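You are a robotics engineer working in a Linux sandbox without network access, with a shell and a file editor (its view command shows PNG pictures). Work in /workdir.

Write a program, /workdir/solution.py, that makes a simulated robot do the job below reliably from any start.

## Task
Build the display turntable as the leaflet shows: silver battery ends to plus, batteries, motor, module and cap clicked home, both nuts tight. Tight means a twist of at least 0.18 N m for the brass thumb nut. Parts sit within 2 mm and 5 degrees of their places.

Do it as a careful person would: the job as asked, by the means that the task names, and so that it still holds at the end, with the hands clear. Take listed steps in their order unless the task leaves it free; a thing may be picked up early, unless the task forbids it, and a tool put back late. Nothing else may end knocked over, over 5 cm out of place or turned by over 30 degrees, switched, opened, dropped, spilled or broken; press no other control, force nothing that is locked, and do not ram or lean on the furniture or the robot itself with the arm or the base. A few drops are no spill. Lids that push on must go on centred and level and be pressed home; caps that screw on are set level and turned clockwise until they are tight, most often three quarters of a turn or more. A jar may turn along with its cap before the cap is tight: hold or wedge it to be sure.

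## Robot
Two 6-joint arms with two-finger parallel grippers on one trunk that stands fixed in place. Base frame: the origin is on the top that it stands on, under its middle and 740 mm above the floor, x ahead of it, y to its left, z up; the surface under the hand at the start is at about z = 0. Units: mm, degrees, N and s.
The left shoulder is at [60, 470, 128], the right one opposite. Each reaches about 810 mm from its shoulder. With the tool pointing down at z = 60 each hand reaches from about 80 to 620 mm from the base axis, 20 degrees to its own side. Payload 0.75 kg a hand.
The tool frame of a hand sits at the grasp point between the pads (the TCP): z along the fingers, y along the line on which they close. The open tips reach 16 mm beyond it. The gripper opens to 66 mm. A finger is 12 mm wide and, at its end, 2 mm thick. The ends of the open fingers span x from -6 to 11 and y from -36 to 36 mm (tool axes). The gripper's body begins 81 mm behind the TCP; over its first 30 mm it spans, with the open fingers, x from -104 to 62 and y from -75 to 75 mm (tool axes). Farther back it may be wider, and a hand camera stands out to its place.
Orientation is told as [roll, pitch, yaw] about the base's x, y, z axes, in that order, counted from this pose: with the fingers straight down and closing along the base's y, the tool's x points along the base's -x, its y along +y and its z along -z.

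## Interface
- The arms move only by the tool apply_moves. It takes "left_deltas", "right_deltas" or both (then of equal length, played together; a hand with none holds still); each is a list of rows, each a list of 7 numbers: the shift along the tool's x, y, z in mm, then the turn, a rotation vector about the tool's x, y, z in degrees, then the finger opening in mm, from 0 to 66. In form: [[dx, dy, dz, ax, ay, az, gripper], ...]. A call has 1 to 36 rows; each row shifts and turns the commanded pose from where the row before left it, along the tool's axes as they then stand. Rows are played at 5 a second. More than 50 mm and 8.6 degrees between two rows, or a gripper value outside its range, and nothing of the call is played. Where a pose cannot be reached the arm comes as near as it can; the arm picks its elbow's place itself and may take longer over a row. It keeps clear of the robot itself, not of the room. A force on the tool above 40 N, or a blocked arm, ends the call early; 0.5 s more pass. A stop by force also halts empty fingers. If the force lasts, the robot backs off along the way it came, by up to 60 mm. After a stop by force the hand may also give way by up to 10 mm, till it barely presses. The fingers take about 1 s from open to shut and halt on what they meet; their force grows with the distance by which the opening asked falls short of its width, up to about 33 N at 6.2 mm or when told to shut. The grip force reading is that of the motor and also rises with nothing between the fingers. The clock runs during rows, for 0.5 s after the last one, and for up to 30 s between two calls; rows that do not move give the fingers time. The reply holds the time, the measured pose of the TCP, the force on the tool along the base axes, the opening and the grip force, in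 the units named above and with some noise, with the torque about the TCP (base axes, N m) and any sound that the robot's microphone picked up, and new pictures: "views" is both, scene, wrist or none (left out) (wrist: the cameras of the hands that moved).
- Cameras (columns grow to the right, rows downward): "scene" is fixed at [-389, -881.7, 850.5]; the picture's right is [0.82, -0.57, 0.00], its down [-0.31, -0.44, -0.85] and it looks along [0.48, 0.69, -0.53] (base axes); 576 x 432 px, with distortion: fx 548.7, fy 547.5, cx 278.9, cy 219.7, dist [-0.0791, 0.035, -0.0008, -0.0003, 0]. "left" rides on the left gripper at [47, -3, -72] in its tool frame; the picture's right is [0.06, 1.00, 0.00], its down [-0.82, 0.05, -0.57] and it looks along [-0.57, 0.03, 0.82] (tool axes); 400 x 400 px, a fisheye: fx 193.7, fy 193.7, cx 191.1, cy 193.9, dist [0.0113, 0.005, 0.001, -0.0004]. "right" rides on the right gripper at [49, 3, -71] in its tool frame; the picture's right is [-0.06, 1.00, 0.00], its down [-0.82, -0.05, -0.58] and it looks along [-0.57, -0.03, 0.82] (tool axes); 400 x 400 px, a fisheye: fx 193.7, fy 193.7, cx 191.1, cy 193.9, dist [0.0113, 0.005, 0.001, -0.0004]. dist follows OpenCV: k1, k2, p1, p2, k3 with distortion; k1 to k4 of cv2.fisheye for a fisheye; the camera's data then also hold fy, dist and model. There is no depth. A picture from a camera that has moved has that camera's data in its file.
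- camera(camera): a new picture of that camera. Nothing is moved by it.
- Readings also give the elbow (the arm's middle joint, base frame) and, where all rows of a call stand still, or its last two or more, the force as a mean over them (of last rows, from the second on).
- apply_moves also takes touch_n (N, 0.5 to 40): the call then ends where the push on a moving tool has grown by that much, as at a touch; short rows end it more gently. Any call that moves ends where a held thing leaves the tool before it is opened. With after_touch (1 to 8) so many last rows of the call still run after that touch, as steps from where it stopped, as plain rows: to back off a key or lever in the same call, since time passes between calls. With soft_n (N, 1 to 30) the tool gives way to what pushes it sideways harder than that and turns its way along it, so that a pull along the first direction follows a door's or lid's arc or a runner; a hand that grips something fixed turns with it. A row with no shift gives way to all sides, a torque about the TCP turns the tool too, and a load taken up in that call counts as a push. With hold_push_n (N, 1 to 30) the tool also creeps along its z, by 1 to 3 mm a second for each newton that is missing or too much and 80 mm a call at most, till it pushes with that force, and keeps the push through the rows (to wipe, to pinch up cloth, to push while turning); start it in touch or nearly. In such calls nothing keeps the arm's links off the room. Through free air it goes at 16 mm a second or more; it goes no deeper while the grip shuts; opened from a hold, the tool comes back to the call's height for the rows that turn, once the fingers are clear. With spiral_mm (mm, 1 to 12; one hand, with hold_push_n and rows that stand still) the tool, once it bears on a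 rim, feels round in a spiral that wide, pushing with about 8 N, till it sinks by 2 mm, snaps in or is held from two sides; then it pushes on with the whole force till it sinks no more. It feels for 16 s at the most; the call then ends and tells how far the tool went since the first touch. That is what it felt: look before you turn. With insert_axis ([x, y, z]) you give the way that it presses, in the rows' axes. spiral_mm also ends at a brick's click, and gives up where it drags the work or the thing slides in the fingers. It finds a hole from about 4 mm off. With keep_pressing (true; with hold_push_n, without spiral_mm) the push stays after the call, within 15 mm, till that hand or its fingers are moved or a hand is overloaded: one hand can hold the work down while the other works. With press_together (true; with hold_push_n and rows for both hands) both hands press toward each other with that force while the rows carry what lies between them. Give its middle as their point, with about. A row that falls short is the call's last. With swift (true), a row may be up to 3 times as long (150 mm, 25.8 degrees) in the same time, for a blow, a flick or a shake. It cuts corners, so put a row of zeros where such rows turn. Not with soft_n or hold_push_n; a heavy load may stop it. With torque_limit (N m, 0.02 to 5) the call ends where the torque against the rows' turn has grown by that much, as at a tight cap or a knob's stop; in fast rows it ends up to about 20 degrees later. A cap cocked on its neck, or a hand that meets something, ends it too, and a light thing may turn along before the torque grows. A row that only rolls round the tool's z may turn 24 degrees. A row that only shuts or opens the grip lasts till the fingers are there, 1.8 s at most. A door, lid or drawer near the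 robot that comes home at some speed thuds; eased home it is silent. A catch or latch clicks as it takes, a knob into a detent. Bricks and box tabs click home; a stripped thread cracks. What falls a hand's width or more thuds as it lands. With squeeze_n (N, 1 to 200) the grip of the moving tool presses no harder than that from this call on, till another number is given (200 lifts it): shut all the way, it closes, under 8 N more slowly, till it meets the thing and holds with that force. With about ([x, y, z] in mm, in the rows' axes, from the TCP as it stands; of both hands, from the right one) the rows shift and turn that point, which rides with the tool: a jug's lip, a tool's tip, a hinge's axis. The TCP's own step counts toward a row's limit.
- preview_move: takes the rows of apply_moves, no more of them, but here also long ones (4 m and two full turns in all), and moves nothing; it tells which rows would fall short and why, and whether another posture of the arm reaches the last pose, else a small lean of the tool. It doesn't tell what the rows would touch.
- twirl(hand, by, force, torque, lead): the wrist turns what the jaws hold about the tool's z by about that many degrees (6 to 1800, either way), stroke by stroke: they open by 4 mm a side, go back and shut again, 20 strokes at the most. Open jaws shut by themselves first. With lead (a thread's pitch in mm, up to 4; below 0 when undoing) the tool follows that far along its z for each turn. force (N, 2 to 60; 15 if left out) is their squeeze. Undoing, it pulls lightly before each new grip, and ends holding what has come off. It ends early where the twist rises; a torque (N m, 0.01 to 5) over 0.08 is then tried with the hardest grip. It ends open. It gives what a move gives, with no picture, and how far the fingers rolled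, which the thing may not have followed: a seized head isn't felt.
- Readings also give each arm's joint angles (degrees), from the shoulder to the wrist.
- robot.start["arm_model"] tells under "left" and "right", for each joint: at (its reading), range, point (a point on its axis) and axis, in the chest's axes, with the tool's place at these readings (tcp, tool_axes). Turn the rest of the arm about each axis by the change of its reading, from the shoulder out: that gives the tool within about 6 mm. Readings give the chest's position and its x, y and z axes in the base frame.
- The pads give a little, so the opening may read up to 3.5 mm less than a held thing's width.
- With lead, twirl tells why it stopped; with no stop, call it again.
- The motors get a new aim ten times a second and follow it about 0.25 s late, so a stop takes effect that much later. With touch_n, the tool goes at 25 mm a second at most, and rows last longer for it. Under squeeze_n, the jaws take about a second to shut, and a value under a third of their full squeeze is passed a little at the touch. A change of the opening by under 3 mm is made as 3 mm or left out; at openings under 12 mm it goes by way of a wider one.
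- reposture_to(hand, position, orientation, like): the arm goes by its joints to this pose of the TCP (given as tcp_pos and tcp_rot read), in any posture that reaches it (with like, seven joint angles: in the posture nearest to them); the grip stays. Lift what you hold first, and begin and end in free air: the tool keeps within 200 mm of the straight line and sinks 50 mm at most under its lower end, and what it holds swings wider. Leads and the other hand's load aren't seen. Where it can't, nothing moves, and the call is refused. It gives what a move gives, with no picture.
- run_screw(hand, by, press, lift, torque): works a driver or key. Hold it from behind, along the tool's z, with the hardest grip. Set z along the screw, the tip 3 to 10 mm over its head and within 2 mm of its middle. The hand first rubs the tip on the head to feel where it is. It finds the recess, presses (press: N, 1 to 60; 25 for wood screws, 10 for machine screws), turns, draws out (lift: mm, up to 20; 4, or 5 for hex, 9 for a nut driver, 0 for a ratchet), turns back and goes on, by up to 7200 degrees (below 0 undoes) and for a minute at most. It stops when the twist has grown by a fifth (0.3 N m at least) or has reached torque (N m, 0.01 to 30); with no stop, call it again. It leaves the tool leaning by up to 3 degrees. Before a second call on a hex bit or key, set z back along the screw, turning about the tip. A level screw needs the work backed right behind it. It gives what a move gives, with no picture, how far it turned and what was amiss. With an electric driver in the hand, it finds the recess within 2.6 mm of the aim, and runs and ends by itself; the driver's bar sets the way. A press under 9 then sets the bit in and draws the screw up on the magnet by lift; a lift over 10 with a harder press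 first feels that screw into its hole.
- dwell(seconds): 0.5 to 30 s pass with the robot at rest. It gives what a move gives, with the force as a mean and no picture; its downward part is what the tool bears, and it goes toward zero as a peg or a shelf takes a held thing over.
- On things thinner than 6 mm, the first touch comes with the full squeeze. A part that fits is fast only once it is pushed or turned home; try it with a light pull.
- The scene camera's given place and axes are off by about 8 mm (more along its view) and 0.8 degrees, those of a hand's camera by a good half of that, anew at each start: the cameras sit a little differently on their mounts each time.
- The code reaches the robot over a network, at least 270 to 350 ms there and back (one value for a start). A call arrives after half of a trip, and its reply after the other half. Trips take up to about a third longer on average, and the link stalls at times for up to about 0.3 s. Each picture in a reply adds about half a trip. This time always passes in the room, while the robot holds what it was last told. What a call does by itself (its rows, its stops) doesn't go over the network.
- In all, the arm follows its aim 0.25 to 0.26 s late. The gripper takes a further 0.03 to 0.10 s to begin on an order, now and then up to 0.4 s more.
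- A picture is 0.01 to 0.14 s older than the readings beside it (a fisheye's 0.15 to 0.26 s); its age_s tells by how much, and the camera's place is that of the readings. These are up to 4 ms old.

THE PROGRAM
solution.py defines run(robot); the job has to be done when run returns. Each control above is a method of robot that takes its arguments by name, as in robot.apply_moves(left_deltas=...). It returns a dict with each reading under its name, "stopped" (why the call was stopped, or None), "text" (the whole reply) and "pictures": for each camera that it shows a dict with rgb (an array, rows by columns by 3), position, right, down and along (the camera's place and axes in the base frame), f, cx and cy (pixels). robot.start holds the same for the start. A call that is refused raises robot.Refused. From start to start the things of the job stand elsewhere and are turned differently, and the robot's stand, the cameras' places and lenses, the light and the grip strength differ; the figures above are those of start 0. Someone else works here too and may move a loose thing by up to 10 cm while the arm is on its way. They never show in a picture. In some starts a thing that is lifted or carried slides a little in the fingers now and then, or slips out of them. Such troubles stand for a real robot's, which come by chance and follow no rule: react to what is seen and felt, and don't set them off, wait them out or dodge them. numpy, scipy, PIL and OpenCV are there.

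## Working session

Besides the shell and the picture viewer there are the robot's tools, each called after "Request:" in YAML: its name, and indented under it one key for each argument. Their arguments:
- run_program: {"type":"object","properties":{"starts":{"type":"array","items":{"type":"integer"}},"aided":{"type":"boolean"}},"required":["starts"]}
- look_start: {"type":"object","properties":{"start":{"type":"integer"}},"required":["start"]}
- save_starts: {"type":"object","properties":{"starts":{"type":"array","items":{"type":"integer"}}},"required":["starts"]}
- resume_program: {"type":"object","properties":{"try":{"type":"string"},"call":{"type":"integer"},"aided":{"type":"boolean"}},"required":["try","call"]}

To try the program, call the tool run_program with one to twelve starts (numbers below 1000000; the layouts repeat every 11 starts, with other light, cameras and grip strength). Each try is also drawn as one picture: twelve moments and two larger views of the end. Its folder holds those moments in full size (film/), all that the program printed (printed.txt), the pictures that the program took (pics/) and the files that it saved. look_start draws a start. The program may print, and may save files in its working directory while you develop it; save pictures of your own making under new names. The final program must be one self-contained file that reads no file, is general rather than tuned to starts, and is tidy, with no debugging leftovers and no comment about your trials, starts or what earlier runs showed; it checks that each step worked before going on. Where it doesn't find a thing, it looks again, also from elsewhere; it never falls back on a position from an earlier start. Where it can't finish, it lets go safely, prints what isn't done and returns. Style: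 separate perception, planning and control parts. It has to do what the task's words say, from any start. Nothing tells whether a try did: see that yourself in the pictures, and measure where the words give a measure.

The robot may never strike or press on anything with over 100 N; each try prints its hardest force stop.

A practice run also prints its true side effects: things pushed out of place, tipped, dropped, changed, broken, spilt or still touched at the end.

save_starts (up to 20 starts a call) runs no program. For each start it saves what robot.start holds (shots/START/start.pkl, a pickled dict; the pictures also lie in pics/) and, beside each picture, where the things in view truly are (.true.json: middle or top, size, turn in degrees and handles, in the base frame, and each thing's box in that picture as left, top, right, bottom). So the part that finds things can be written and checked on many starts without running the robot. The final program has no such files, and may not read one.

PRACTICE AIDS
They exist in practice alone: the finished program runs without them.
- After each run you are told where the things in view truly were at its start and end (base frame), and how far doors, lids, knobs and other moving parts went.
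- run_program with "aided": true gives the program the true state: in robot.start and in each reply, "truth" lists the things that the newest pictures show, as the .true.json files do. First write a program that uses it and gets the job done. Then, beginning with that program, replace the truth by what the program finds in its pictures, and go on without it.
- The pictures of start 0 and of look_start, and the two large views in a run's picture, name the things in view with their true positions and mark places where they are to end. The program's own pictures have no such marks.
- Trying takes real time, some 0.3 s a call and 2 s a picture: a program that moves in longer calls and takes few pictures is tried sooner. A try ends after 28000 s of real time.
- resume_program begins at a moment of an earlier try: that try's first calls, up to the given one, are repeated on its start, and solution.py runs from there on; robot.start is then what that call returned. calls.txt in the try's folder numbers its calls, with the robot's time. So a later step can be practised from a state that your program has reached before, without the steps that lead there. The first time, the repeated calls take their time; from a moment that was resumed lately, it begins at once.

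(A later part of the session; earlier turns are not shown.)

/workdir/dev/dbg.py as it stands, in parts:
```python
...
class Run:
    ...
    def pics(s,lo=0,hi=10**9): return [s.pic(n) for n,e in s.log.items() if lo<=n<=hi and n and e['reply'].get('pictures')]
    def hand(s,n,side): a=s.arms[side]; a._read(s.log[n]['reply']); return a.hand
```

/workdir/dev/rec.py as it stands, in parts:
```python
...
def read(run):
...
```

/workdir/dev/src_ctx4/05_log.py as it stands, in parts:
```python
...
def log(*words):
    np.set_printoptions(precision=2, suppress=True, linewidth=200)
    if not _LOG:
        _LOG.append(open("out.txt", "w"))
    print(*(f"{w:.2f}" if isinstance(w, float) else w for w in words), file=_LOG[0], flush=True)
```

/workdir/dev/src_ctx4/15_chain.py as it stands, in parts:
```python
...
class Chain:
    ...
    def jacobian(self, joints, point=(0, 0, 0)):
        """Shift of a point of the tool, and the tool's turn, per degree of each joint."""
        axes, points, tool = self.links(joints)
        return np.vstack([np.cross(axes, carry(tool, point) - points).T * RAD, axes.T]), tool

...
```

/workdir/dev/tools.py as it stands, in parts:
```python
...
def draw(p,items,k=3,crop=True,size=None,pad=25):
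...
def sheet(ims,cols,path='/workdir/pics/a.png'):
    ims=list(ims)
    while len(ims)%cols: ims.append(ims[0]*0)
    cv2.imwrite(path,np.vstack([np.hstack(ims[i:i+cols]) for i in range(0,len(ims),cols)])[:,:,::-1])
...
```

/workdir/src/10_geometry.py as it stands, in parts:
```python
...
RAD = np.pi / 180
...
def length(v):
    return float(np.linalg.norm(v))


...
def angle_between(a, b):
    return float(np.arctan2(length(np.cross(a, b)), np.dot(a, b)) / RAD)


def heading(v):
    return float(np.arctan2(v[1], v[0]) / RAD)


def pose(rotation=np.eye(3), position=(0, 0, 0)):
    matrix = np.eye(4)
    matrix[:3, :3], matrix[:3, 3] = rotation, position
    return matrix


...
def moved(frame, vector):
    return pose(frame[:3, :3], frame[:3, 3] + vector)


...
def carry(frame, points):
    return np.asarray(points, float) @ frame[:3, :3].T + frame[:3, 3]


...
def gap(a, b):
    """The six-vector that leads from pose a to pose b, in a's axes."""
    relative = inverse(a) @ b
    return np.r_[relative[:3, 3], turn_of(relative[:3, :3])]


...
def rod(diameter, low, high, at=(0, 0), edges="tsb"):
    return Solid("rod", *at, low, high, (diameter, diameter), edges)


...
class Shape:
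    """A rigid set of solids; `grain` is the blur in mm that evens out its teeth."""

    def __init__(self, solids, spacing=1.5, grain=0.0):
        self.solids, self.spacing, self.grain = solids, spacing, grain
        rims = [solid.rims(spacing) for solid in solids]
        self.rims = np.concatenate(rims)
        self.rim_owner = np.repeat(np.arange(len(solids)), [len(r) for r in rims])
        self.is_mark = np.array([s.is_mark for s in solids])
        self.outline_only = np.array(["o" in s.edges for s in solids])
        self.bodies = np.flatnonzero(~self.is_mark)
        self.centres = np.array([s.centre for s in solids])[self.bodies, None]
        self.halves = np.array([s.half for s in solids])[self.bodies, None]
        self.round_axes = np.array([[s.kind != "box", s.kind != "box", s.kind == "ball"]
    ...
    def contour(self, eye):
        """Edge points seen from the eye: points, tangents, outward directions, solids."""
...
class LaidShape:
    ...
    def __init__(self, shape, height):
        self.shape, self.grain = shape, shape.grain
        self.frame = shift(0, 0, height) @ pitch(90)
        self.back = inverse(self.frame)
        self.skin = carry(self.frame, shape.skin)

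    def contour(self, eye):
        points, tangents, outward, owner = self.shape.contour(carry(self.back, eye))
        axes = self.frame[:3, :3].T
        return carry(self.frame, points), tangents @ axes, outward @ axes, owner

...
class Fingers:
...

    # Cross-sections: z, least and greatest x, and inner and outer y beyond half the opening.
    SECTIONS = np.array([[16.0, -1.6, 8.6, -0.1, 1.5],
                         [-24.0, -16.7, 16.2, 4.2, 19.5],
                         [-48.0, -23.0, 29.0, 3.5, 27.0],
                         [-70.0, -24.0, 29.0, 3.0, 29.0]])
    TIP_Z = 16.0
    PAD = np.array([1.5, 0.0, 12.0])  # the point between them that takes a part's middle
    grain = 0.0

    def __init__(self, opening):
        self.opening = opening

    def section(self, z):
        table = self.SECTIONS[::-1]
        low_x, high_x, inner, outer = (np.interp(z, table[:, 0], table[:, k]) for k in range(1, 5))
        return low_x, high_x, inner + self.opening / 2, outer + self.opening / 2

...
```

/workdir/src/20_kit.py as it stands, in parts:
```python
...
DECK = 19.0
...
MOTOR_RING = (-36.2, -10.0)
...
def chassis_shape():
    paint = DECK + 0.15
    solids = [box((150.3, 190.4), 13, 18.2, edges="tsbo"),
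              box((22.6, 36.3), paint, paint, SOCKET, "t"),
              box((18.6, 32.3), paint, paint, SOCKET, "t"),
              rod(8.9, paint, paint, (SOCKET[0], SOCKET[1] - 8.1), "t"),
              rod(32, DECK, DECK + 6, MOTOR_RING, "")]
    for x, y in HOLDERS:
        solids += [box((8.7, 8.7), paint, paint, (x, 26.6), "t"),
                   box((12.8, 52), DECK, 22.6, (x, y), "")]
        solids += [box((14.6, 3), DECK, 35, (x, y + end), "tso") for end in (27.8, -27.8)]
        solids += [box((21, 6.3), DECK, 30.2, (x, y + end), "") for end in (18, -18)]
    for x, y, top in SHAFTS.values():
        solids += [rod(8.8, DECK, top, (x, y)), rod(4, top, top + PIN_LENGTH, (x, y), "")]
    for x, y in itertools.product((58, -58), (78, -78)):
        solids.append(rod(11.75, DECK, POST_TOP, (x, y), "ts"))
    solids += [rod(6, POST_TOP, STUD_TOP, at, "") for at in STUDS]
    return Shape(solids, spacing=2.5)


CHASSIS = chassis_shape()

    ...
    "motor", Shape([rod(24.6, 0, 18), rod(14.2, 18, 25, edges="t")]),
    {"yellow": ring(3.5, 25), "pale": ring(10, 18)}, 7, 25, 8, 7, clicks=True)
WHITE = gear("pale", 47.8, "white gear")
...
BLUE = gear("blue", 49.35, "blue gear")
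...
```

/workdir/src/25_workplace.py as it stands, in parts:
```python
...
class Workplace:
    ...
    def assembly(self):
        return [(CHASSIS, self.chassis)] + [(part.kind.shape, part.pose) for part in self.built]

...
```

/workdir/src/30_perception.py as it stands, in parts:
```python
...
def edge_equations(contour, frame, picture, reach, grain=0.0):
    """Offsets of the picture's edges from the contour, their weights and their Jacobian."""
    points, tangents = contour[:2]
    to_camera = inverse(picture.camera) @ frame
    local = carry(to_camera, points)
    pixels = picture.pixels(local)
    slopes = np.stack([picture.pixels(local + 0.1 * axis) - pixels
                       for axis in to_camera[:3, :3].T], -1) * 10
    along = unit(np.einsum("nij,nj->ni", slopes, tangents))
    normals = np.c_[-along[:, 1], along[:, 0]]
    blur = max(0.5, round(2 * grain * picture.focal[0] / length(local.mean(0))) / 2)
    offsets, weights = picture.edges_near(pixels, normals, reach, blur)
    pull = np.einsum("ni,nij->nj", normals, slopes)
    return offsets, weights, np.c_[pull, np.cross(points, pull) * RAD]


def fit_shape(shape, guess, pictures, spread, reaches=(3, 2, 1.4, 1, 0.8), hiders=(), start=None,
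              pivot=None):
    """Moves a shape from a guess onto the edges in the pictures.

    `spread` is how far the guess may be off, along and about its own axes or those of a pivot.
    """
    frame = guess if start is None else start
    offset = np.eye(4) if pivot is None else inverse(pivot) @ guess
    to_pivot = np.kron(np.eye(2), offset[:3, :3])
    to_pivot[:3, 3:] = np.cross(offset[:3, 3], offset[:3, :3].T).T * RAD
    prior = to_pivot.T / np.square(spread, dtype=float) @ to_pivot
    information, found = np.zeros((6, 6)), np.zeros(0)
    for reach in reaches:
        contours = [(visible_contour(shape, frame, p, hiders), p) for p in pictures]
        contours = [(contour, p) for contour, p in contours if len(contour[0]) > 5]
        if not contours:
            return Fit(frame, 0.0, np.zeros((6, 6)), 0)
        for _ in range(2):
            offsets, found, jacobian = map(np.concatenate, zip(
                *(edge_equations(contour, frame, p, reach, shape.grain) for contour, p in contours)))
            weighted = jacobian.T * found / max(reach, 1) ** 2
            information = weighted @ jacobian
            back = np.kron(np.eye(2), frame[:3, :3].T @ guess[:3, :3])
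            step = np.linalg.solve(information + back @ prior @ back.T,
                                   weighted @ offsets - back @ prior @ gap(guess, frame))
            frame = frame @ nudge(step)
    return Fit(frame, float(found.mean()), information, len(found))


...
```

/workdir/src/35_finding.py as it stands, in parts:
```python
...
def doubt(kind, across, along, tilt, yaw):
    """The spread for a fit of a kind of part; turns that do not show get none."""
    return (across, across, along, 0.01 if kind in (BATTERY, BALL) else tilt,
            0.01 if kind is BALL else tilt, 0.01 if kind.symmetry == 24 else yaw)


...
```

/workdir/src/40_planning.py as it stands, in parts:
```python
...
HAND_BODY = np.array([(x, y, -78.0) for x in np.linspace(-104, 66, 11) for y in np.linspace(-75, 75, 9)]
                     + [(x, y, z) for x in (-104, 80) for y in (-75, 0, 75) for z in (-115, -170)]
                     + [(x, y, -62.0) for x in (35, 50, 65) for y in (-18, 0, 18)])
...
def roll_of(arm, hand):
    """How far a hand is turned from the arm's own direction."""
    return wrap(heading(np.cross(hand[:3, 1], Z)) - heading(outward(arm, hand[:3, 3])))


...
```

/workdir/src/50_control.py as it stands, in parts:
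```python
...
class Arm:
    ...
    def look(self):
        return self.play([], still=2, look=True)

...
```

```bash
cd /workdir/dev; cat > t43.py <<'E'
from dbg import *
import sys
R=Run(sys.argv[1],int(sys.argv[2]),int(sys.argv[3])); side=sys.argv[4]; a=R.arms[side]
for n,e in R.log.items():
    r=e['reply']; h=R.hand(n,side); T=r.get('truth') or []
    rows=e['args'].get(side+'_deltas')
    print(n,r['time_s'],len(rows) if rows else e['name'],np.sum(rows,0)[:6].round(1) if rows else '',rows and rows[-1][6],carry(h,(0,0,20)).round(1),'j5 %.1f'%a.joints[5],'w',a.width,'F',a.force,'T',a.torque,[(t['centre'],t['yaw']) for t in T if ('nut' in t['name'] and t['centre'][2]>60) or 'chassis' in t['name']])
E
python3 t43.py 029_start17 570 625 left | cut -c1-250
```

```text
570 1224.6 3 [-0.   0.   0.  -0.  -0.  -0.6] 35.0 [272.   42.8  73.5] j5 149.0 w 34.6 F [-2.13  3.36 -0.3 ] T [ 0.05 -0.03 -0.12] [([255.0, 38.0, 80.0], 49.0), ([313.0, -40.0, 47.0], -90.0)]
571 1226.1 2 [0. 0. 0. 0. 0. 0.] 0.0 [271.4  42.7  73.6] j5 149.1 w 24.8 F [-2.08  3.64 -0.07] T [-0.04 -0.01 -0.13] [([255.0, 38.0, 80.0], 49.0), ([313.0, -40.0, 47.0], -90.0)]
572 1227.5 2 [-2.9  2.   2.1 -0.3 -0.5  0.3] 0.0 [271.4  42.8  73.6] j5 149.1 w 24.8 F [ 0.7 -1.7  2.4] T [ 0.01 -0.11  0.  ] [([255.0, 38.0, 80.0], 49.0), ([313.0, -40.0, 47.0], -90.0)]
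573 1231.1 27 [  0.   0.   0.   0.   0. 300.] 0.0 [270.7  44.   73.3] j5 55.9 w 24.8 F [ 1.3 -1.5  4.7] T [-0.04 -0.03 -0.13] [([255.0, 38.0, 79.0], -48.0), ([313.0, -40.0, 46.0], -90.0)]
574 1232.8 3 [0. 0. 0. 0. 0. 0.] 35.0 [270.3  43.8  73.3] j5 56.1 w 34.6 F [-0.81  0.46  0.16] T [-0.02 -0.06  0.06] [([255.0, 38.0, 79.0], -48.0), ([313.0, -40.0, 47.0], -90.0)]
575 1234.4 4 [  1.1  -1.8 -27.    0.9  -0.4   0. ] 35.0 [270.3  44.8  89.3] j5 56.5 w 34.6 F [ 0.2  0.  -5.1] T [-0.1  0.   0. ] [([255.0, 38.0, 79.0], -48.0), ([313.0, -40.0, 47.0], -90.0)]
576 1235.5 reposture_to  None [270.5  44.5  93.9] j5 56.4 w 34.6 F [ 0.3 -0.4 -4.1] T [-0.06  0.02  0.14] [([255.0, 38.0, 79.0], -48.0), ([313.0, -40.0, 47.0], -90.0)]
577 1238.0 8 [-0.9  1.4  1.9 -0.8  0.3 24.1] 40.0 [270.7  45.4  97.6] j5 32.2 w 39.6 F [-2.5  4.4 -3.4] T [-0.03 -0.1   0.06] [([255.0, 38.0, 79.0], -48.0), ([313.0, -40.0, 47.0], -90.0)]
578 1239.5 3 [-0.5  3.4 16.9 -0.5  0.8 -0.1] 40.0 [271.4  44.   90.9] j5 32.1 w 39.6 F [ 0.43 -1.58  2.72] T [ 0.08 -0.01  0.07] [([255.0, 38.0, 79.0], -48.0), ([313.0, -40.0, 47.0], -90.0)]
579 1241.0 3 [-4.2 -2.8 -1.7  0.6 -0.9  0. ] 40.0 [271.7  41.8  88.3] j5 31.9 w 39.6 F [-3.9  8.6 -1.8] T [-0.09 -0.03  0.08] [([255.0, 38.0, 79.0], -48.0), ([313.0, -40.0, 47.0], -90.0)]
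580 1242.4 3 [ 3.2  2.7 10.9 -0.5  0.8 -0.1] 40.0 [273.   44.2  82.1] j5 31.8 w 39.6 F [ 0.5 -0.6  2.6] T [0.04 0.04 0.02] [([255.0, 38.0, 79.0], -48.0), ([313.0, -40.0, 47.0], -90.0)]
581 1244.0 3 [-0.2 -0.   4.9  0.2 -0.2 -0.6] 40.0 [272.4  43.5  76.6] j5 31.9 w 39.6 F [-0.4 -1.2  2.7] T [ 0.1   0.05 -0.06] [([255.0, 38.0, 79.0], -48.0), ([313.0, -40.0, 47.0], -90.0)]
582 1245.4 3 [-1.  -5.7 -2.   0.1 -0.3  0.6] 40.0 [272.3  42.8  75. ] j5 32.1 w 39.6 F [-3.9  8.5 -0.5] T [ 0.02 -0.02 -0.05] [([255.0, 38.0, 79.0], -48.0), ([313.0, -40.0, 47.0], -90.0)]
583 1246.9 3 [ 3.6  2.6  5.3 -0.5  0.9  0.6] 40.0 [272.   43.5  72.7] j5 32.1 w 39.6 F [ 1.8 -2.4  2.1] T [0.08 0.05 0.06] [([255.0, 38.0, 79.0], -48.0), ([313.0, -40.0, 47.0], -90.0)]
584 1248.3 2 [0. 0. 0. 0. 0. 0.] 0.0 [271.7  43.8  72.6] j5 31.7 w 24.1 F [ 0.58 -0.15  2.69] T [-0.04 -0.08  0.11] [([255.0, 38.0, 79.0], -48.0), ([313.0, -40.0, 46.0], -90.0)]
585 1249.6 2 [-1.1  1.8 -1.7  0.1 -0.1 -0.4] 0.0 [271.6  43.9  72.6] j5 31.7 w 24.1 F [-0.3  1.2  1.7] T [-0.17 -0.14  0.04] [([255.0, 39.0, 79.0], -48.0), ([312.0, -40.0, 46.0], -90.0)]
586 1251.4 5 [ 0.  0.  0.  0.  0. 12.] 0.0 [270.9  44.6  72.5] j5 20.7 w 24.4 F [ 2.6 -6.8  6.5] T [0.15 0.06 0.37] [([255.0, 39.0, 79.0], -55.0), ([312.0, -40.0, 46.0], -90.0)]
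587 1252.4 1 [0. 0. 0. 0. 0. 0.] 0.0 [270.9  44.4  72.5] j5 20.5 w 24.1 F [ 2.38 -6.14  5.72] T [0.14 0.03 0.3 ] [([255.0, 39.0, 79.0], -56.0), ([312.0, -40.0, 46.0], -90.0)]
588 1253.5 1 [0. 0. 0. 0. 0. 0.] 0.0 [270.9  44.5  72.5] j5 20.3 w 24.1 F [ 2.39 -5.93  5.33] T [0.03 0.07 0.19] [([255.0, 39.0, 79.0], -56.0), ([312.0, -40.0, 46.0], -90.0)]
589 1254.9 3 [-0.4 -0.8 -5.9  0.5 -0.8 -0.6] 35.0 [271.3  44.6  72.5] j5 20.0 w 35.3 F [ 1.63 -3.01 -0.58] T [-0.08  0.02 -0.03] [([255.0, 39.0, 79.0], -56.0), ([312.0, -40.0, 46.0], -90.0)]
590 1256.3 3 [-3.4 -0.6  2.9 -0.2  0.2  0. ] 35.0 [272.3  43.4  73.8] j5 20.1 w 35.3 F [-3.7  8.5 -1.9] T [-0.06 -0.07 -0.06] [([255.0, 39.0, 79.0], -56.0), ([312.0, -40.0, 46.0], -90.0)]
591 1257.8 3 [ 3.6  1.6  4.7 -0.3  0.8  0.5] 35.0 [272.4  42.7  73.1] j5 19.9 w 35.3 F [ 0.2 -0.8  2.4] T [-0.05 -0.06  0.1 ] [([255.0, 39.0, 79.0], -56.0), ([312.0, -40.0, 46.0], -90.0)]
592 1259.2 2 [0. 0. 0. 0. 0. 0.] 0.0 [272.3  43.2  72.6] j5 19.7 w 24.4 F [ 0.59 -2.18  4.4 ] T [-0.01 -0.12  0.04] [([255.0, 39.0, 79.0], -56.0), ([312.0, -40.0, 46.0], -90.0)]
593 1260.4 2 [-0.3 -0.  -1.1  0.  -0.2  0. ] 0.0 [272.3  43.3  72.6] j5 19.7 w 24.4 F [ 0.5 -0.4  3.5] T [-0.08 -0.12  0.03] [([255.0, 39.0, 79.0], -56.0), ([312.0, -40.0, 46.0], -90.0)]
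594 1262.3 5 [ 0.  0.  0.  0.  0. 12.] 0.0 [272.2  43.2  72.5] j5 8.1 w 24.8 F [-0.5 -0.3  2.1] T [-0.1  -0.11  0.2 ] [([255.0, 39.0, 79.0], -56.0), ([312.0, -39.0, 46.0], -90.0)]
595 1263.3 1 [0. 0. 0. 0. 0. 0.] 0.0 [272.1  43.4  72.5] j5 8.0 w 24.8 F [-0.52 -0.31  2.86] T [-0.09 -0.17  0.14] [([255.0, 39.0, 79.0], -56.0), ([312.0, -39.0, 46.0], -90.0)]
596 1264.4 1 [0. 0. 0. 0. 0. 0.] 0.0 [272.   43.5  72.5] j5 7.9 w 24.8 F [-0.16 -0.93  3.09] T [-0.04 -0.08  0.15] [([254.0, 39.0, 79.0], -56.0), ([312.0, -39.0, 46.0], -90.0)]
597 1265.8 3 [-1.3 -0.6 -5.9  0.2 -0.8 -0.2] 35.0 [272.   44.1  72.5] j5 7.9 w 34.6 F [ 0.24 -0.51 -0.65] T [-0.04 -0.08  0.05] [([254.0, 39.0, 79.0], -56.0), ([312.0, -39.0, 47.0], -90.0)]
598 1267.3 3 [ 0.1  0.1 -0.  -0.   0.   0. ] 35.0 [272.2  43.6  72.7] j5 7.8 w 34.6 F [ 1.5 -1.6 -0.4] T [-0.07 -0.06  0.03] [([254.0, 39.0, 79.0], -56.0), ([312.0, -39.0, 47.0], -90.0)]
599 1268.8 3 [-1.7 -2.6  3.1 -0.   0.2  0.3] 35.0 [272.2  43.5  72.7] j5 7.8 w 34.6 F [-2.66  5.67 -0.74] T [ 0.06  0.01 -0.05] [([254.0, 39.0, 79.0], -56.0), ([312.0, -39.0, 47.0], -90.0)]
600 1270.2 2 [0. 0. 0. 0. 0. 0.] 0.0 [272.   43.3  72.8] j5 7.9 w 24.8 F [-3.55  8.37 -0.19] T [-0.07 -0.14 -0.03] [([254.0, 39.0, 79.0], -56.0), ([312.0, -39.0, 47.0], -90.0)]
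601 1271.5 2 [ 3.2  2.9  2.6 -0.1  0.6 -0.2] 0.0 [272.   43.4  72.8] j5 7.8 w 24.8 F [-0.3 -1.8  2.1] T [-0.09 -0.18  0.01] [([254.0, 39.0, 79.0], -56.0), ([312.0, -39.0, 46.0], -90.0)]
602 1273.4 5 [ 0.  0.  0.  0.  0. 12.] 0.0 [271.5  43.3  72.5] j5 -3.5 w 24.4 F [-2.5  3.3  0.9] T [-0.11 -0.09  0.18] [([254.0, 39.0, 79.0], -56.0), ([312.0, -39.0, 46.0], -90.0)]
603 1274.5 1 [0. 0. 0. 0. 0. 0.] 0.0 [271.4  43.5  72.5] j5 -3.6 w 24.4 F [-2.51  3.67  2.04] T [-0.16 -0.1   0.1 ] [([254.0, 40.0, 79.0], -56.0), ([312.0, -39.0, 46.0], -90.0)]
604 1275.6 1 [0. 0. 0. 0. 0. 0.] 0.0 [271.4  43.5  72.4] j5 -3.7 w 24.4 F [-2.2   3.4   1.84] T [-0.15 -0.02  0.06] [([254.0, 40.0, 79.0], -56.0), ([312.0, -39.0, 46.0], -90.0)]
605 1277.1 3 [-1.4 -0.7 -5.7 -0.  -0.7 -0.4] 35.0 [271.3  44.6  72.5] j5 -3.8 w 35.3 F [-1.94  3.87 -1.27] T [-0.06 -0.1  -0.01] [([254.0, 40.0, 79.0], -56.0), ([312.0, -39.0, 47.0], -90.0)]
606 1278.5 3 [ 1.3  0.3  2.1 -0.1  0.2 -0. ] 35.0 [271.8  43.3  72.7] j5 -3.8 w 35.3 F [ 2.2 -4.6  0.5] T [ 0.1   0.01 -0.02] [([254.0, 40.0, 79.0], -56.0), ([312.0, -39.0, 47.0], -90.0)]
607 1279.9 3 [-0.  0. -0. -0. -0.  0.] 35.0 [272.2  42.9  72.2] j5 -3.8 w 35.3 F [ 2.1 -4.9  0.4] T [ 0.   -0.12 -0.01] [([254.0, 40.0, 79.0], -56.0), ([312.0, -39.0, 47.0], -90.0)]
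608 1281.4 2 [0. 0. 0. 0. 0. 0.] 0.0 [271.7  43.   71.5] j5 -3.9 w 24.4 F [ 2.6  -5.49  2.57] T [ 0.01 -0.06 -0.03] [([254.0, 40.0, 79.0], -56.0), ([312.0, -39.0, 46.0], -90.0)]
609 1282.6 2 [0.  0.1 5.  0.1 0.3 0.1] 0.0 [271.7  43.2  71.5] j5 -3.9 w 24.4 F [-0.2  0.2  2.7] T [-0.13 -0.13  0.02] [([254.0, 40.0, 79.0], -56.0), ([311.0, -39.0, 46.0], -90.0)]
610 1284.5 5 [ 0.  0.  0.  0.  0. 12.] 0.0 [271.2  42.6  71.5] j5 -15.1 w 24.8 F [-1.5  0.6  1.5] T [-0.16 -0.21  0.27] [([254.0, 40.0, 79.0], -57.0), ([311.0, -38.0, 46.0], -90.0)]
611 1285.6 1 [0. 0. 0. 0. 0. 0.] 0.0 [271.2  42.8  71.5] j5 -15.3 w 24.8 F [-1.33  0.74  2.66] T [-0.13 -0.19  0.21] [([254.0, 40.0, 79.0], -57.0), ([311.0, -38.0, 46.0], -91.0)]
612 1286.7 1 [0. 0. 0. 0. 0. 0.] 0.0 [271.1  42.9  71.5] j5 -15.4 w 24.8 F [-1.11  0.48  2.61] T [-0.16 -0.21  0.18] [([254.0, 40.0, 79.0], -57.0), ([311.0, -38.0, 46.0], -91.0)]
613 1288.2 3 [-1.8 -0.4 -6.  -0.1 -0.8 -0.4] 35.0 [270.8  43.9  71.6] j5 -15.5 w 34.6 F [-1.08  1.83 -1.33] T [-0.08 -0.09  0.01] [([254.0, 40.0, 79.0], -57.0), ([311.0, -38.0, 47.0], -91.0)]
614 1289.6 3 [-1.8  0.9 -3.2 -0.3 -0.3 -0.1] 35.0 [271.8  43.4  71.7] j5 -15.3 w 34.6 F [-0.15  0.63 -1.58] T [ 0.02  0.11 -0.07] [([254.0, 40.0, 79.0], -57.0), ([311.0, -38.0, 47.0], -91.0)]
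615 1291.1 3 [ 0.   0.  -0.  -0.   0.   0.6] 35.0 [271.5  44.4  72.3] j5 -15.5 w 34.6 F [-2.2  3.4 -2.1] T [ 0.05 -0.05  0.06] [([254.0, 40.0, 79.0], -57.0), ([311.0, -38.0, 47.0], -91.0)]
616 1292.5 2 [0. 0. 0. 0. 0. 0.] 0.0 [270.7  44.   72.7] j5 -15.5 w 24.8 F [-3.    5.62 -0.62] T [-0.12 -0.05  0.06] [([254.0, 40.0, 79.0], -57.0), ([311.0, -38.0, 47.0], -91.0)]
617 1293.8 2 [ 4.7 -1.4  7.9  0.5  1.6 -0.2] 0.0 [270.8  44.2  72.6] j5 -15.5 w 24.8 F [-0.7  0.   2.8] T [-0.13 -0.18  0.04] [([254.0, 41.0, 79.0], -57.0), ([311.0, -38.0, 46.0], -91.0)]
618 1295.7 5 [ 0.  0.  0.  0.  0. 12.] 0.0 [270.   44.2  72.5] j5 -27.2 w 24.8 F [-0.2 -1.1  3. ] T [-0.07 -0.2   0.13] [([254.0, 41.0, 79.0], -57.0), ([311.0, -38.0, 46.0], -91.0)]
619 1296.7 1 [0. 0. 0. 0. 0. 0.] 0.0 [269.9  44.3  72.5] j5 -27.4 w 24.8 F [-0.39 -0.43  2.81] T [-0.1  -0.27  0.06] [([254.0, 41.0, 79.0], -57.0), ([311.0, -38.0, 46.0], -91.0)]
620 1297.7 1 [0. 0. 0. 0. 0. 0.] 0.0 [269.8  44.4  72.5] j5 -27.5 w 24.8 F [-0.17 -0.45  2.64] T [-0.08 -0.29  0.  ] [([254.0, 41.0, 79.0], -57.0), ([311.0, -38.0, 46.0], -91.0)]
621 1299.2 3 [-1.2 -0.4 -5.8 -0.3 -0.7  0.1] 35.0 [269.7  45.1  72.5] j5 -27.5 w 34.6 F [-0.92  1.84 -1.17] T [0.1 0.  0. ] [([253.0, 41.0, 79.0], -57.0), ([311.0, -37.0, 47.0], -91.0)]
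622 1300.7 3 [ 0.1  4.  -0.2 -0.3 -0.4 -0.7] 35.0 [272.7  43.9  72.7] j5 -27.3 w 34.6 F [ 1.6 -3.6 -0.8] T [ 0.1   0.01 -0.03] [([253.0, 41.0, 79.0], -57.0), ([311.0, -37.0, 47.0], -91.0)]
623 1302.1 3 [-0.4 -4.7  2.   0.2  0.3  1.1] 35.0 [271.9  43.   72.4] j5 -27.5 w 34.6 F [ 3.6 -5.9  1.6] T [-0.01  0.    0.06] [([253.0, 41.0, 79.0], -57.0), ([311.0, -37.0, 47.0], -91.0)]
624 1303.6 2 [0. 0. 0. 0. 0. 0.] 0.0 [269.5  43.1  72.2] j5 -27.6 w 24.8 F [ 2.39 -5.84  1.67] T [ 0.   -0.06  0.04] [([253.0, 41.0, 79.0], -57.0), ([311.0, -37.0, 46.0], -91.0)]
625 1304.9 2 [ 0.8 -0.   4.2  0.4  0.5 -0.3] 0.0 [269.4  43.3  72.2] j5 -27.7 w 24.8 F [-1.6  4.1 -0.4] T [-0.2  -0.17 -0.04] [([253.0, 41.0, 79.0], -57.0), ([310.0, -37.0, 46.0], -91.0)]
```

```bash
cd /workdir; for s in 14 17; do awk '/STEP 3/{exit} /STEP|lower|  at/' runs/029_start$s/out.txt | cut -c1-100 | awk '/lower/{printf "%s>%s ", $2, $0~/snap/?"SNAP":""; match($0,/\[[^]]*\]/); printf "%s | ", substr($0,RSTART,RLENGTH); next} {print ""; print}'; done; echo; awk '/STEP 3/{f=1} /STEP 4/{exit} f&&/lower|  at/' runs/029_start17/out.txt | cut -c1-100
cd dev; cat > t44.py <<'E'
from dbg import *
R=Run('029_start17',245,256); a=R.arms['right']
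for n in (250,252,254):
    h=R.hand(n,'right'); P=carry(h,HAND_BODY)-a.chain.shoulder*(1,1,0); r=np.hypot(P[:,0],P[:,1]); k=r.argmin(); print(n,h[:3,3],roll_of(a,h),angle_between(h[:3,2],-Z),r[k],P[k],HAND_BODY[k],a.joints)
E
python3 t44.py
```

```text
STEP 0 battery call 42 sim 167.20 wall 91.03 cpu 19.88

  at [-0.01 -0.03  9.68]
0.00> [-0.01  0.4   8.78] | 0.00> [0.09 0.63 8.49] | 2.50> [0.33 1.02 5.69] | 0> [0.33 0.92 5.59] | 2.50> [-0.07  0.92  4.78] | 2.50> [-0.1   0.92  4.78] | 3> [-0.1   0.78  4.78] | 3> [-0.1   0.78  4.68] | 0.00> [-0.1   0.78  4.68] | 5.60>SNAP [-0.09  0.86  0.57] | 
STEP 1 battery call 83 sim 262.80 wall 142.70 cpu 22.98
0.00> [-0.22 -0.63 11.7 ] | 2.50> [ 0.03 -0.77 11.6 ] | 2.50> [ 0.06 -0.9  11.5 ] | 
  at [1.31 0.41 7.14]
0.00> [1.3  0.75 6.94] | 2.50> [0.5  0.67 5.34] | 0> [0.53 0.71 5.34] | 2.50> [0.53 0.62 5.24] | 3> [0.53 0.62 5.14] | 3> [0.53 0.61 4.94] | 0.00> [0.53 0.57 3.64] | 0.00> [0.44 0.77 2.14] | 0> [0.44 0.63 1.84] | 5.60>SNAP [ 0.31  0.82 -0.26] | 
STEP 2 module call 144 sim 393.50 wall 228.31 cpu 28.90

  at [-0.63 -1.9   6.4 ]
0.00> [-0.32 -1.23  6.16] | 2.50> [-0.13 -0.73  4.66] | 0> [-0.03 -0.73  4.76] | 2.50> [-0.41  0.05  3.32] | 0> [-0.36 -0.09  3.45] | 2.50> [-0.38  0.05  3.23] | 3> [-0.22  0.02  2.49] | 3> [-0.22 -0.08  2.49] | 3> [-0.22 -0.08  2.49] | 0.00> [-0.2   0.06  1.97] | 5.60>SNAP [-0.43 -0.11 -0.65] | 
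STEP 0 battery call 42 sim 167.10 wall 95.70 cpu 21.88

  at [-0.25  0.48  8.71]
0.00> [-0.35  0.57  8.21] | 2.50> [-0.15  1.11  6.71] | 0> [-0.12  1.1   6.63] | 2.50> [-0.02  1.1   6.23] | 3> [-0.03  1.1   5.83] | 3> [-0.03  1.1   5.63] | 0.00> [0.07 1.   5.13] | 5.60>SNAP [-0.2   1.05  0.77] | 
STEP 1 battery call 82 sim 266.10 wall 151.25 cpu 26.30

  at [-0.51  0.22  7.95]
0.00> [-0.21  0.33  6.74] | 0.00> [0.22 0.42 6.47] | 2.50> [0.22 0.42 6.37] | 3> [0.22 0.43 6.16] | 3> [0.21 0.43 5.95] | 0.00> [0.22 0.49 5.26] | 5.60>SNAP [0.3  0.56 1.47] | 
STEP 2 module call 118 sim 343.20 wall 197.48 cpu 30.14

  at [-0.58  0.64  7.4 ]
0.00> [ 0.05 -0.56  7.14] | 2.50> [-0.09 -0.25  5.28] | 0> [-0.2  -0.26  5.28] | 2.50> [-0.1  -0.25  5.28] | 3> [-0.1  -0.25  5.18] | 3> [-0.06 -0.26  5.2 ] | 0.00> [-0.07 -0.26  5.1 ] | 5.60> [-0.1  -0.29  4.95] | 11.20> [0.23 0.04 4.64] | 16.80> [0.36 0.13 4.56] | 22.40>SNAP [ 0.4   1.31 -0.41] | 
     lower 0.00 [-0.5   0.82  4.92] [ 0.05  0.31 -0.25] [ 1.3 -1.1  2.5] 
     lower 0.00 [-0.62  0.81  4.42] [ 0.05  0.31 -0.25] [ 1.9 -1.9  2.2] 
     lower 2.50 [-1.6   2.64  0.93] [ 0.44  0.45 -0.35] [ 0.9 -0.2  1.2] 
     lower 0 [-1.84  3.11 -1.51] [ 0.66  0.48 -0.45] [-0.7  3.3  2.3] 
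     lower 0 [-1.85  2.91 -1.62] [ 0.66  0.48 -0.45] [-2.   3.5  6.5] 
     lower 2.50 [-1.54  1.93 -1.95] [ 0.32  0.28 -0.57] [-0.5 -0.1 12.1] 
     lower 2.50 [-1.35  1.35 -1.92] [ 0.1   0.25 -0.59] [ 0.6  0.2 10.1] 
     lower 0.00 [0.86 2.04 3.69] [ 0.5  -0.02  0.11] [ 0.8 -1.6  1.3] 
     lower 0.00 [1.03 1.89 3.  ] [0.37 0.01 0.09] [ 0.6 -1.1  2.4] 
     lower 2.50 [0.47 3.69 0.39] [0.83 0.21 0.21] [-0.8 -1.6  2.4] 
     lower 0 [ 0.56  3.24 -0.2 ] [0.74 0.16 0.3 ] [-0.3  0.2  3.8] 
     lower 2.50 [ 0.86  2.95 -0.66] [0.57 0.06 0.38] [ 1.  -3.1  8.5] 
     lower 2.50 [ 0.96  2.7  -0.64] [0.48 0.01 0.38] [ 1.4 -2.3  7.7] 
  at [-0.62  0.82  7.99]
     lower 0.00 [-0.61 -0.21  7.43] [ 0.26  0.28 -0.07] [ 1.1 -2.8  5. ] 
     lower 2.50 [-0.41  0.09  6.23] [ 0.27  0.28 -0.09] [ 2.  -1.5  4.2] 
     lower 2.50 [-0.42  0.09  6.03] [ 0.27  0.28 -0.09] [ 0.9 -1.7  4.5] 
     lower 3 [-0.63  0.17  5.22] [0.26 0.29 0.  ] [-0.6  0.8  4.8] 
     lower 3 [-0.65  0.14  5.12] [ 0.17  0.33 -0.01] [0.6 0.1 4.7] 
     lower 3 [-0.65  0.14  5.02] [ 0.17  0.33 -0.01] [ 1.1 -0.3  5.3] 
     lower 0.00 [-0.65  0.04  4.92] [ 0.17  0.33 -0.01] [ 1.6 -1.7  7.2] 
     lower 5.60 [-0.2   0.25  3.29] [0.13 0.47 0.07] [ 2.6 -3.2 10.9] 
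     lower 0 [-0.3   0.15  3.19] [0.13 0.47 0.07] [ 2.  -2.1  7.2] 
     lower 5.60 [-0.24  0.13  0.5 ] [-0.1   0.48  0.11] [ 3.8 -7.5 12.2] snap
250 [ 229.17 -421.36   85.9 ] 60.07852449731368 1.3401586539748693 55.5381370211664 [ 52.7  -17.52 253.38] [  80.   75. -170.] [ 15.99 -35.44 149.13   0.76  64.99 -60.46]
252 [ 230.76 -435.81   83.22] -69.90393082990252 1.5097310132106923 66.16638259234723 [ 57.6   32.55 158.85] [ 49. -75. -78.] [ 10.79 -35.81 149.9    0.64  64.43  69.78]
254 [ 230.55 -427.96   80.61] -0.08233680852231373 1.315824364840195 69.92213305074117 [ 67.57  17.98 248.75] [  80.    0. -170.] [ 13.75 -34.9  149.95   0.55  63.7    0.07]
```

```bash
cd /workdir/dev; cat > t45.py <<'E'
from dbg import *
R=Run('029_start17',42,482); seen={}
for n,e in R.log.items():
    for t in e['reply'].get('truth') or []:
        if abs(t['centre'][0]-313)<80 and abs(t['centre'][1]+40)<100 and t['centre'][2]>25: seen.setdefault((t['name'],t['centre'][0]//30),[]).append((n,t['centre'],t['foot_top_z'],t['tilt']))
for k,v in seen.items(): print(k,v[-1])
E
python3 t45.py; cd ..; awk '/STEP 6/{f=1} /STEP 7/{exit} f' runs/029_start17/out.txt | cut -c1-170
```

```text
('green battery', 11.0) (482, [331.0, 21.0, 31.0], [24.0, 38.0], 0)
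('turntable chassis', 10.0) (482, [313.0, -40.0, 47.0], [10.0, 83.0], 0)
('green battery', 9.0) (482, [293.0, 21.0, 32.0], [25.0, 39.0], 1)
('speed module', 12.0) (482, [367.0, -20.0, 29.0], [20.0, 37.0], 1)
('round motor', 9.0) (482, [276.0, -50.0, 33.0], [20.0, 46.0], 2)
('white gear', 9.0) (482, [284.0, -80.0, 47.0], [40.0, 54.0], 0)
('yellow gear', 10.0) (482, [312.0, -95.0, 52.0], [45.0, 59.0], 0)
('blue gear', 11.0) (482, [331.0, -70.0, 57.0], [50.0, 64.0], 0)
('blue gear', 10.0) (363, [329.0, -71.0, 77.0], [69.0, 84.0], 1)
('red drive gear', 10.0) (482, [313.0, -41.0, 84.0], [55.0, 114.0], 0)
('clear top plate', 10.0) (482, [313.0, -40.0, 77.0], [69.0, 84.0], 0)
STEP 6 blue gear call 342 sim 779.90 wall 495.24 cpu 44.52
  inspect right [('blue gear', [233.5, -304.9, 9.0], 0, np.float64(0.74))]
PLAN blue gear right 0.19 0.00 False
  track [-0.18  0.19  0.26 -0.1   0.26  0.  ] 0.76 0.76 129
  track [-0.25 -0.24  0.46  0.16 -0.01  0.  ] 0.75 0.75 101
  miss [-0.13 -0.71  0.12] [0.18 0.46 2.5 ]
  closed 12.50 29.80 [-1.01 -2.12  1.53]
  inhand [-1.02  0.23 -0.79 -0.05 -0.16 -0.01] 0.60 [-0.92  0.25 -1.24 -0.15  0.13 -0.04] 0.60 87
  inhand [-0.38  0.04  0.2   0.01  0.86 -0.01] 0.59 [-0.48  0.04  0.35  0.11  1.24 -0.07] 0.58 87
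    pic 354 held [ 0.04  0.28 21.05] tilt 0.86 w 12.50 [([213.0, -308.0, 50.0], 0)]
  inhand [-0.46 -0.25  0.67  0.03 -1.11  0.07] 0.60 [-0.71 -0.27  1.36  0.02 -2.04  0.32] 0.62 85
    pic 355 held [-0.59  0.02 21.69] tilt 1.19 w 12.50 [([331.0, -72.0, 98.0], 1)]
  chassis [-0.2   0.31 -0.   -0.   -0.01 -0.08] 0.57 306
  inhand [-0.16 -0.02  0.33 -0.   -0.01  0.01] 0.59 [-0.31 -0.03  0.67 -0.06  0.01  0.05] 0.60 85
    pic 359 held [-0.76  0.01 22.02] tilt 0.43 w 12.50 [([331.0, -70.0, 86.0], 1)]
  at [-0.32  0.14 16.8 ]
     lower 0.00 [-0.32  0.04 16.6 ] [-0.19  0.31 -0.1 ] [-1.  -0.1  1.7] 
     lower 2.50 [-0.71 -0.66 15.19] [-0.4   0.54 -0.1 ] [-0.2 -0.4  1.7] 
     lower 0 [-0.71 -0.46 14.89] [-0.4   0.54 -0.2 ] [-1.1 -1.4  1.3] 
     lower 2.50 [-0.68 -0.29 13.29] [-0.22  0.44 -0.2 ] [0.8 0.5 4.1] 
     lower 0 [-0.68 -0.29 13.19] [-0.22  0.44 -0.19] [-3.  -4.  -0.2] 
     lower 2.50 [-0.06  0.28 12.49] [-0.05  0.35 -0.19] [ 0.9 -0.1  2.6] 
     lower 3 [ 0.24 -0.02 10.59] [-0.05  0.35 -0.29] [-1.3 -2.5 -0.1] 
     lower 0 [ 0.34 -0.02 10.59] [-0.05  0.35 -0.39] [-1.  -2.6 -0.1] 
     lower 2.50 [0.53 0.18 9.29] [-0.04  0.35 -0.48] [2.  3.4 1.2] 
     lower 2.50 [0.31 0.14 8.59] [-0.13  0.4  -0.48] [ 0.1 -1.1  2.7] 
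     lower 2.50 [ 0.31 -0.06  7.79] [-0.13  0.4  -0.48] [-0.2 -0.2  2.1] 
     lower 2.50 [0.61 0.04 7.09] [-0.13  0.4  -0.48] [0.2 0.3 2. ] 
     lower 2.50 [0.49 0.21 5.89] [-0.22  0.45 -0.48] [0.4 0.8 2.2] 
     lower 2.50 [0.38 0.1  5.19] [-0.22  0.45 -0.48] [0.7 0.9 1.9] 
     lower 3 [ 0.4  -0.17  3.09] [-0.13  0.4  -0.47] [1.2 2.9 3.2] 
     lower 0 [0.26 0.35 2.59] [-0.08  0.49 -0.57] [1.  2.2 1.8] 
     lower 2.50 [0.13 0.11 0.89] [-0.17  0.54 -0.57] [0.2 1.  3. ] 
     lower 0 [ 0.58 -0.07 -0.01] [-0.13  0.4  -0.47] [0.3 1.  1.5] 
     lower 0 [ 0.48 -0.07 -0.11] [-0.13  0.4  -0.47] [-0.3  2.   2.1] 
     lower 2.50 [ 0.28  0.02 -1.61] [-0.13  0.4  -0.46] [-1.4 -1.5  0.9] 
  inhand [ 0.19  0.    0.13 -0.16  0.04 -0.01] 0.51 [ 0.18 -0.04  0.23 -0.52 -0.08  0.03] 0.51 85
    pic 385 held [-0.57  0.03 22.15] tilt 0.63 w 12.50 [([331.0, -70.0, 58.0], 0)]
  down -1.61 [ 0.09 -0.2  -1.83 -0.    0.63 -0.46] 
  chassis [ 0.02 -0.23 -0.07 -0.03  0.1   0.01] 0.63 856
  seated [ 0.17 -0.18 -2.07 -0.68  1.62 -0.  ] 0.65 1.00 223
```

```bash
cd /workdir/dev; cat > t46.py <<'E'
from dbg import *
R=Run('029_start17',42,482)
for i in range(10): w=R.w(i); print(i,w.chassis[:3,3],heading(w.chassis[:3,0]))
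w=R.w(7); blue=w.built[-1]; P=R.pics(386,390); print([p.n for p in P])
for sp in ((2,2,2,3,3,.01),):
    f=fit_shape(BLUE.shape,blue.pose,P,sp,hiders=w.assembly()[:-1]); print(gap(blue.pose,f.pose),f.score)
    for dz in(-2,0,2):
        g=fit_shape(BLUE.shape,moved(blue.pose,Z*dz),P,(2,2,.01,3,3,.01),hiders=w.assembly()[:-1]); print(dz,gap(blue.pose,g.pose),g.score)
    for sh,z in ((Shape([rod(13,3.8,14,edges='t'),rod(4.2,14,14,edges='t')]),0),(Shape([rod(49.35,0,3.8,edges='tbo')],grain=1.0),0)):
        g=fit_shape(sh,blue.pose,P,(2,2,3,.1,.1,.01),hiders=w.assembly()[:-1]); print(gap(blue.pose,g.pose),g.score)
c=fit_shape(CHASSIS,w.chassis,P,(3,3,3,1,1,1),hiders=w.assembly()[1:]); print(gap(w.chassis,c.pose),c.score)
sheet([draw(p,[(BLUE.shape,f.pose,w.assembly()[:-1])],8,size=600,pad=12) for p in P],2)
E
python3 t46.py
```

```text
0 [330.86 -33.72   0.  ] 0.6972912732066502
1 [330.87 -33.57  -0.2 ] 0.6547602326417137
2 [330.47 -33.39  -0.12] 0.6904865119660053
3 [330.6  -33.46  -0.4 ] 0.7202008178808794
4 [330.57 -33.04   0.  ] 0.7417744825334682
5 [330.36 -33.76   0.22] 0.7029154033303715
6 [330.54 -33.9    0.25] 0.7819036708475023
7 [330.36 -33.82   0.18] 0.7105831096138839
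8 [330.86 -34.23   0.21] 0.6484289245502423
9 [330.86 -34.23   0.21] 0.6484289245502423
[389, 390]
[ 0.17 -0.18 -2.07 -0.68  1.62 -0.  ] 0.6466950266419013
-2 [ 0.15 -0.19 -2.   -0.67  1.67 -0.  ] 0.6446290939406379
0 [-0.42 -0.38 -0.   -1.13  2.45 -0.  ] 0.6038024687685766
2 [-0.89 -1.02  2.   -3.11  2.78 -0.02] 0.5080958940199614
[-0.47 -0.23  0.44 -0.   -0.   -0.  ] 0.4971103646532868
[ 0.28 -0.36 -2.6   0.01  0.01  0.  ] 0.6899554629454719
[-0.05 -0.    0.03 -0.06  0.26 -0.01] 0.6267745435752882
```

View /workdir/pics/a.png

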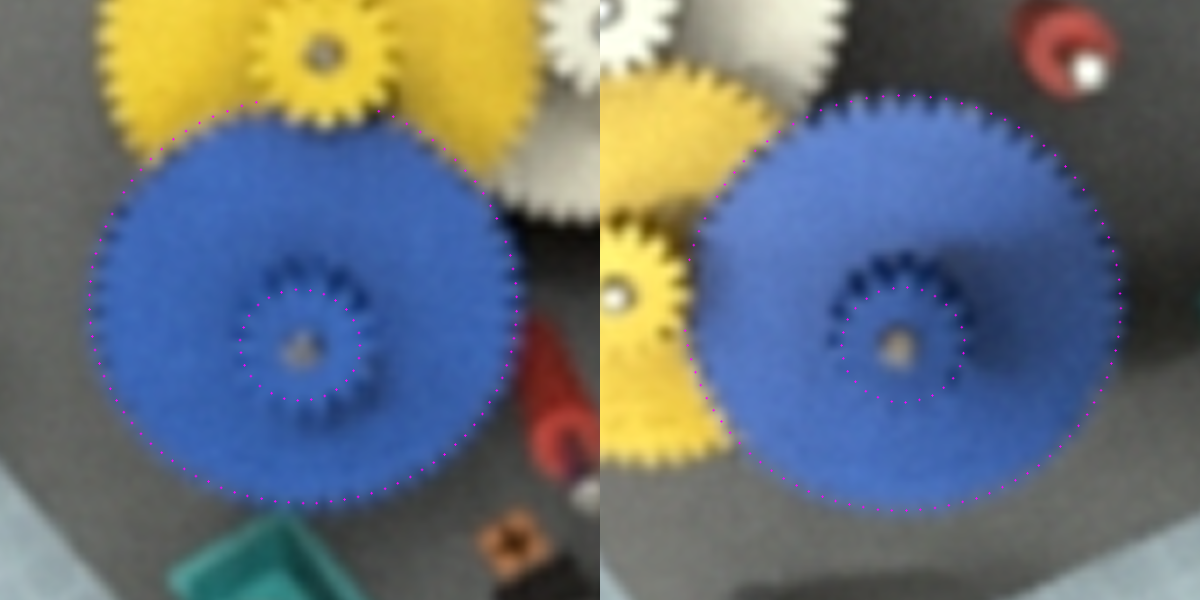

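```bash
cd /workdir; python3 - <<'E'
p='/workdir/src/30_perception.py'; s=open(p).read()
s=s.replace('''    """Offsets of the picture's edges from the contour, their weights and their Jacobian."""
    points, tangents = contour[:2]''','''    """Offsets of the picture's edges from the contour, their weights and their Jacobian.

    Its columns are the pose's six-vector, and a swelling of the outline by light and shade.
    """
    points, tangents, outward = contour[:3]''')
s=s.replace('''    return offsets, weights, np.c_[pull, np.cross(points, pull) * RAD]''','''    swell = np.linalg.norm(pull, axis=1) * np.sign((pull * outward).sum(1))
    return offsets, weights, np.c_[pull, np.cross(points, pull) * RAD, swell]''')
s=s.replace('''            weighted = jacobian.T * found / max(reach, 1) ** 2
            information = weighted @ jacobian
''','''            weighted = jacobian.T * found / max(reach, 1) ** 2
            normal = weighted @ jacobian
            weighted = weighted[:6] - np.outer(normal[6, :6], weighted[6]) / (normal[6, 6] + shape.swell ** -2)
            information = weighted @ jacobian[:, :6]
''')
open(p,'w').write(s)
p='/workdir/src/10_geometry.py'; s=open(p).read()
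s=s.replace('''    """A rigid set of solids; `grain` is the blur in mm that evens out its teeth."""

    def __init__(self, solids, spacing=1.5, grain=0.0):
        self.solids, self.spacing, self.grain = solids, spacing, grain
''','''    """A rigid set of solids.

    `grain` is the blur in mm that evens out its teeth, `swell` how much larger it may look.
    """

    def __init__(self, solids, spacing=1.5, grain=0.0, swell=0.15):
        self.solids, self.spacing, self.grain, self.swell = solids, spacing, grain, swell + 0.25 * grain
''')
s=s.replace("self.shape, self.grain = shape, shape.grain","self.shape, self.grain, self.swell = shape, shape.grain, shape.swell")
s=s.replace("    grain = 0.0\n","    grain, swell = 0.0, 0.001\n")
open(p,'w').write(s)
p='/workdir/src/20_kit.py'; s=open(p).read()
s=s.replace("rod(32, DECK, DECK + 6, MOTOR_RING, \"\")","rod(32, DECK, DECK + 8.3, MOTOR_RING, \"\")")
s=s.replace("    return Shape(solids, spacing=2.5)\n\n\nCHASSIS","    return Shape(solids, spacing=2.5, swell=0.001)\n\n\nCHASSIS")
s=s.replace("7, 25, 8, 7, clicks=True)","7, 25, 12, 9, clicks=True)")
open(p,'w').write(s)
E
python3 build.py; cd dev; cat > t47.py <<'E'
from dbg import *
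import re
lib.log=lambda *a:None
for run in ('029_start17','029_start14'):
  R=Run(run,40,482); calls=[int(l.split('call')[1].split()[0]) for l in open(R.dir+'/out.txt') if l.startswith('STEP')]
  for i in range(1,len(calls)):
    w=R.w(i); part=w.built.pop(); P=R.pics(calls[i]-2,calls[i])[-2:]; out=[]
    for sw in (0.001,0.15,0.4,1):
        part.kind.shape.swell=sw
        f=fit_shape(part.kind.shape,part.pose,P,doubt(part.kind,2,2,3,4),hiders=w.assembly()); out.append(gap(part.pose,f.pose)[:5].round(1))
    Q=R.pics(calls[i-1]+1,calls[i-1]+8)[:2]; v=R.w(i-1); c=min((q for q in v.loose if q.kind is part.kind),key=lambda q:length(q.position-Q[0].eye)); zs=[]
    for sw in (0.001,0.15,0.4,1):
        part.kind.shape.swell=sw
        f=fit_shape(part.kind.shape,c.pose,Q,doubt(part.kind,4,2,.3,8),(5,4,3,2,1.4,1,.8)); zs.append(round(f.pose[2,3],1))
    print(part.kind.name,*out,np.array(zs))
E
python3 t47.py
```

```text
battery [-0.7 -0.2  0.3 -0.   0.9] [-0.7 -0.2  0.5 -0.   0.8] [-0.7 -0.2  0.6 -0.   0.8] [-0.7 -0.2  0.5 -0.   0.7] [10.3 10.6 10.6 10.6]
battery [-0.5 -0.1  1.2  0.  -0.4] [-0.5 -0.1  1.7 -0.  -0.3] [-0.5 -0.1  1.8 -0.  -0.3] [-0.5 -0.1  1.9 -0.  -0.3] [9.8 9.6 9.5 9.5]
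module [-0.4 -0.2 -0.9 -1.1 -0.2] [-0.4 -0.2 -1.  -1.  -0.2] [-0.4 -0.2 -1.  -1.  -0.2] [-0.4 -0.2 -1.  -1.  -0.2] [9.2 8.9 8.9 8.9]
motor [-0.5  0.2 -0.3  1.7  0. ] [-0.5  0.3 -0.   1.6 -0. ] [-0.4  0.2 -0.1  1.1 -0.4] [-0.4  0.1 -0.   1.1 -0.4] [7.4 7.6 7.7 7.7]
white gear [-0.2 -0.4 -0.2 -0.3  0.1] [-0.2 -0.3 -0.6 -0.7  0.1] [-0.2 -0.2 -0.8 -0.8  0. ] [-0.2 -0.2 -0.8 -0.8  0. ] [ 9.9 10.  10.1 10.1]
yellow gear [-0.3 -0.1  0.3 -0.6 -0.1] [-0.3 -0.1  0.3 -0.6 -0. ] [-0.3 -0.1  0.3 -0.6 -0. ] [-0.3 -0.1  0.3 -0.6 -0. ] [10.  10.   9.9  9.9]
blue gear [ 0.2 -0.2 -2.1 -0.7  1.6] [-0.  -0.2 -1.2 -0.7  0.2] [-0.1 -0.2 -0.9 -0.8 -0.3] [-0.1 -0.2 -0.8 -0.8 -0.4] [8.8 8.6 8.6 8.6]
red gear [ 0.3 -0.3 -0.7 -1.2  2.6] [ 0.3 -0.4  0.  -1.4  2.8] [ 0.3 -0.4  0.2 -1.4  2.9] [ 0.3 -0.4  0.2 -1.4  2.9] [10.3 10.3 10.3 10.3]
top plate [-1.  -0.5 -0.1  0.3 -0.3] [-1.2 -0.6  0.2  0.3 -0.4] [-1.2 -0.6  0.2  0.3 -0.4] [-1.2 -0.6  0.3  0.3 -0.4] [12.1 12.4 12.5 12.5]
battery [-0.7 -0.2  0.6 -0.   1.2] [-0.7 -0.2  1.1  0.   1. ] [-0.7 -0.2  1.3  0.   1. ] [-0.7 -0.2  1.3  0.   1. ] [10.2 10.3 10.3 10.3]
battery [-0.6  0.2 -0.4  0.   0. ] [-0.6  0.2 -0.3  0.   0. ] [-0.6  0.2 -0.3  0.   0. ] [-0.6  0.2 -0.3  0.   0. ] [9.7 9.7 9.7 9.7]
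module [ 0.1 -0.3 -0.7 -1.3  1.3] [ 0.1 -0.1 -0.9 -0.7  1.3] [ 0.1 -0.1 -0.9 -0.7  1.3] [ 0.1 -0.1 -0.9 -0.7  1.3] [8.2 8.1 8.  8. ]
```

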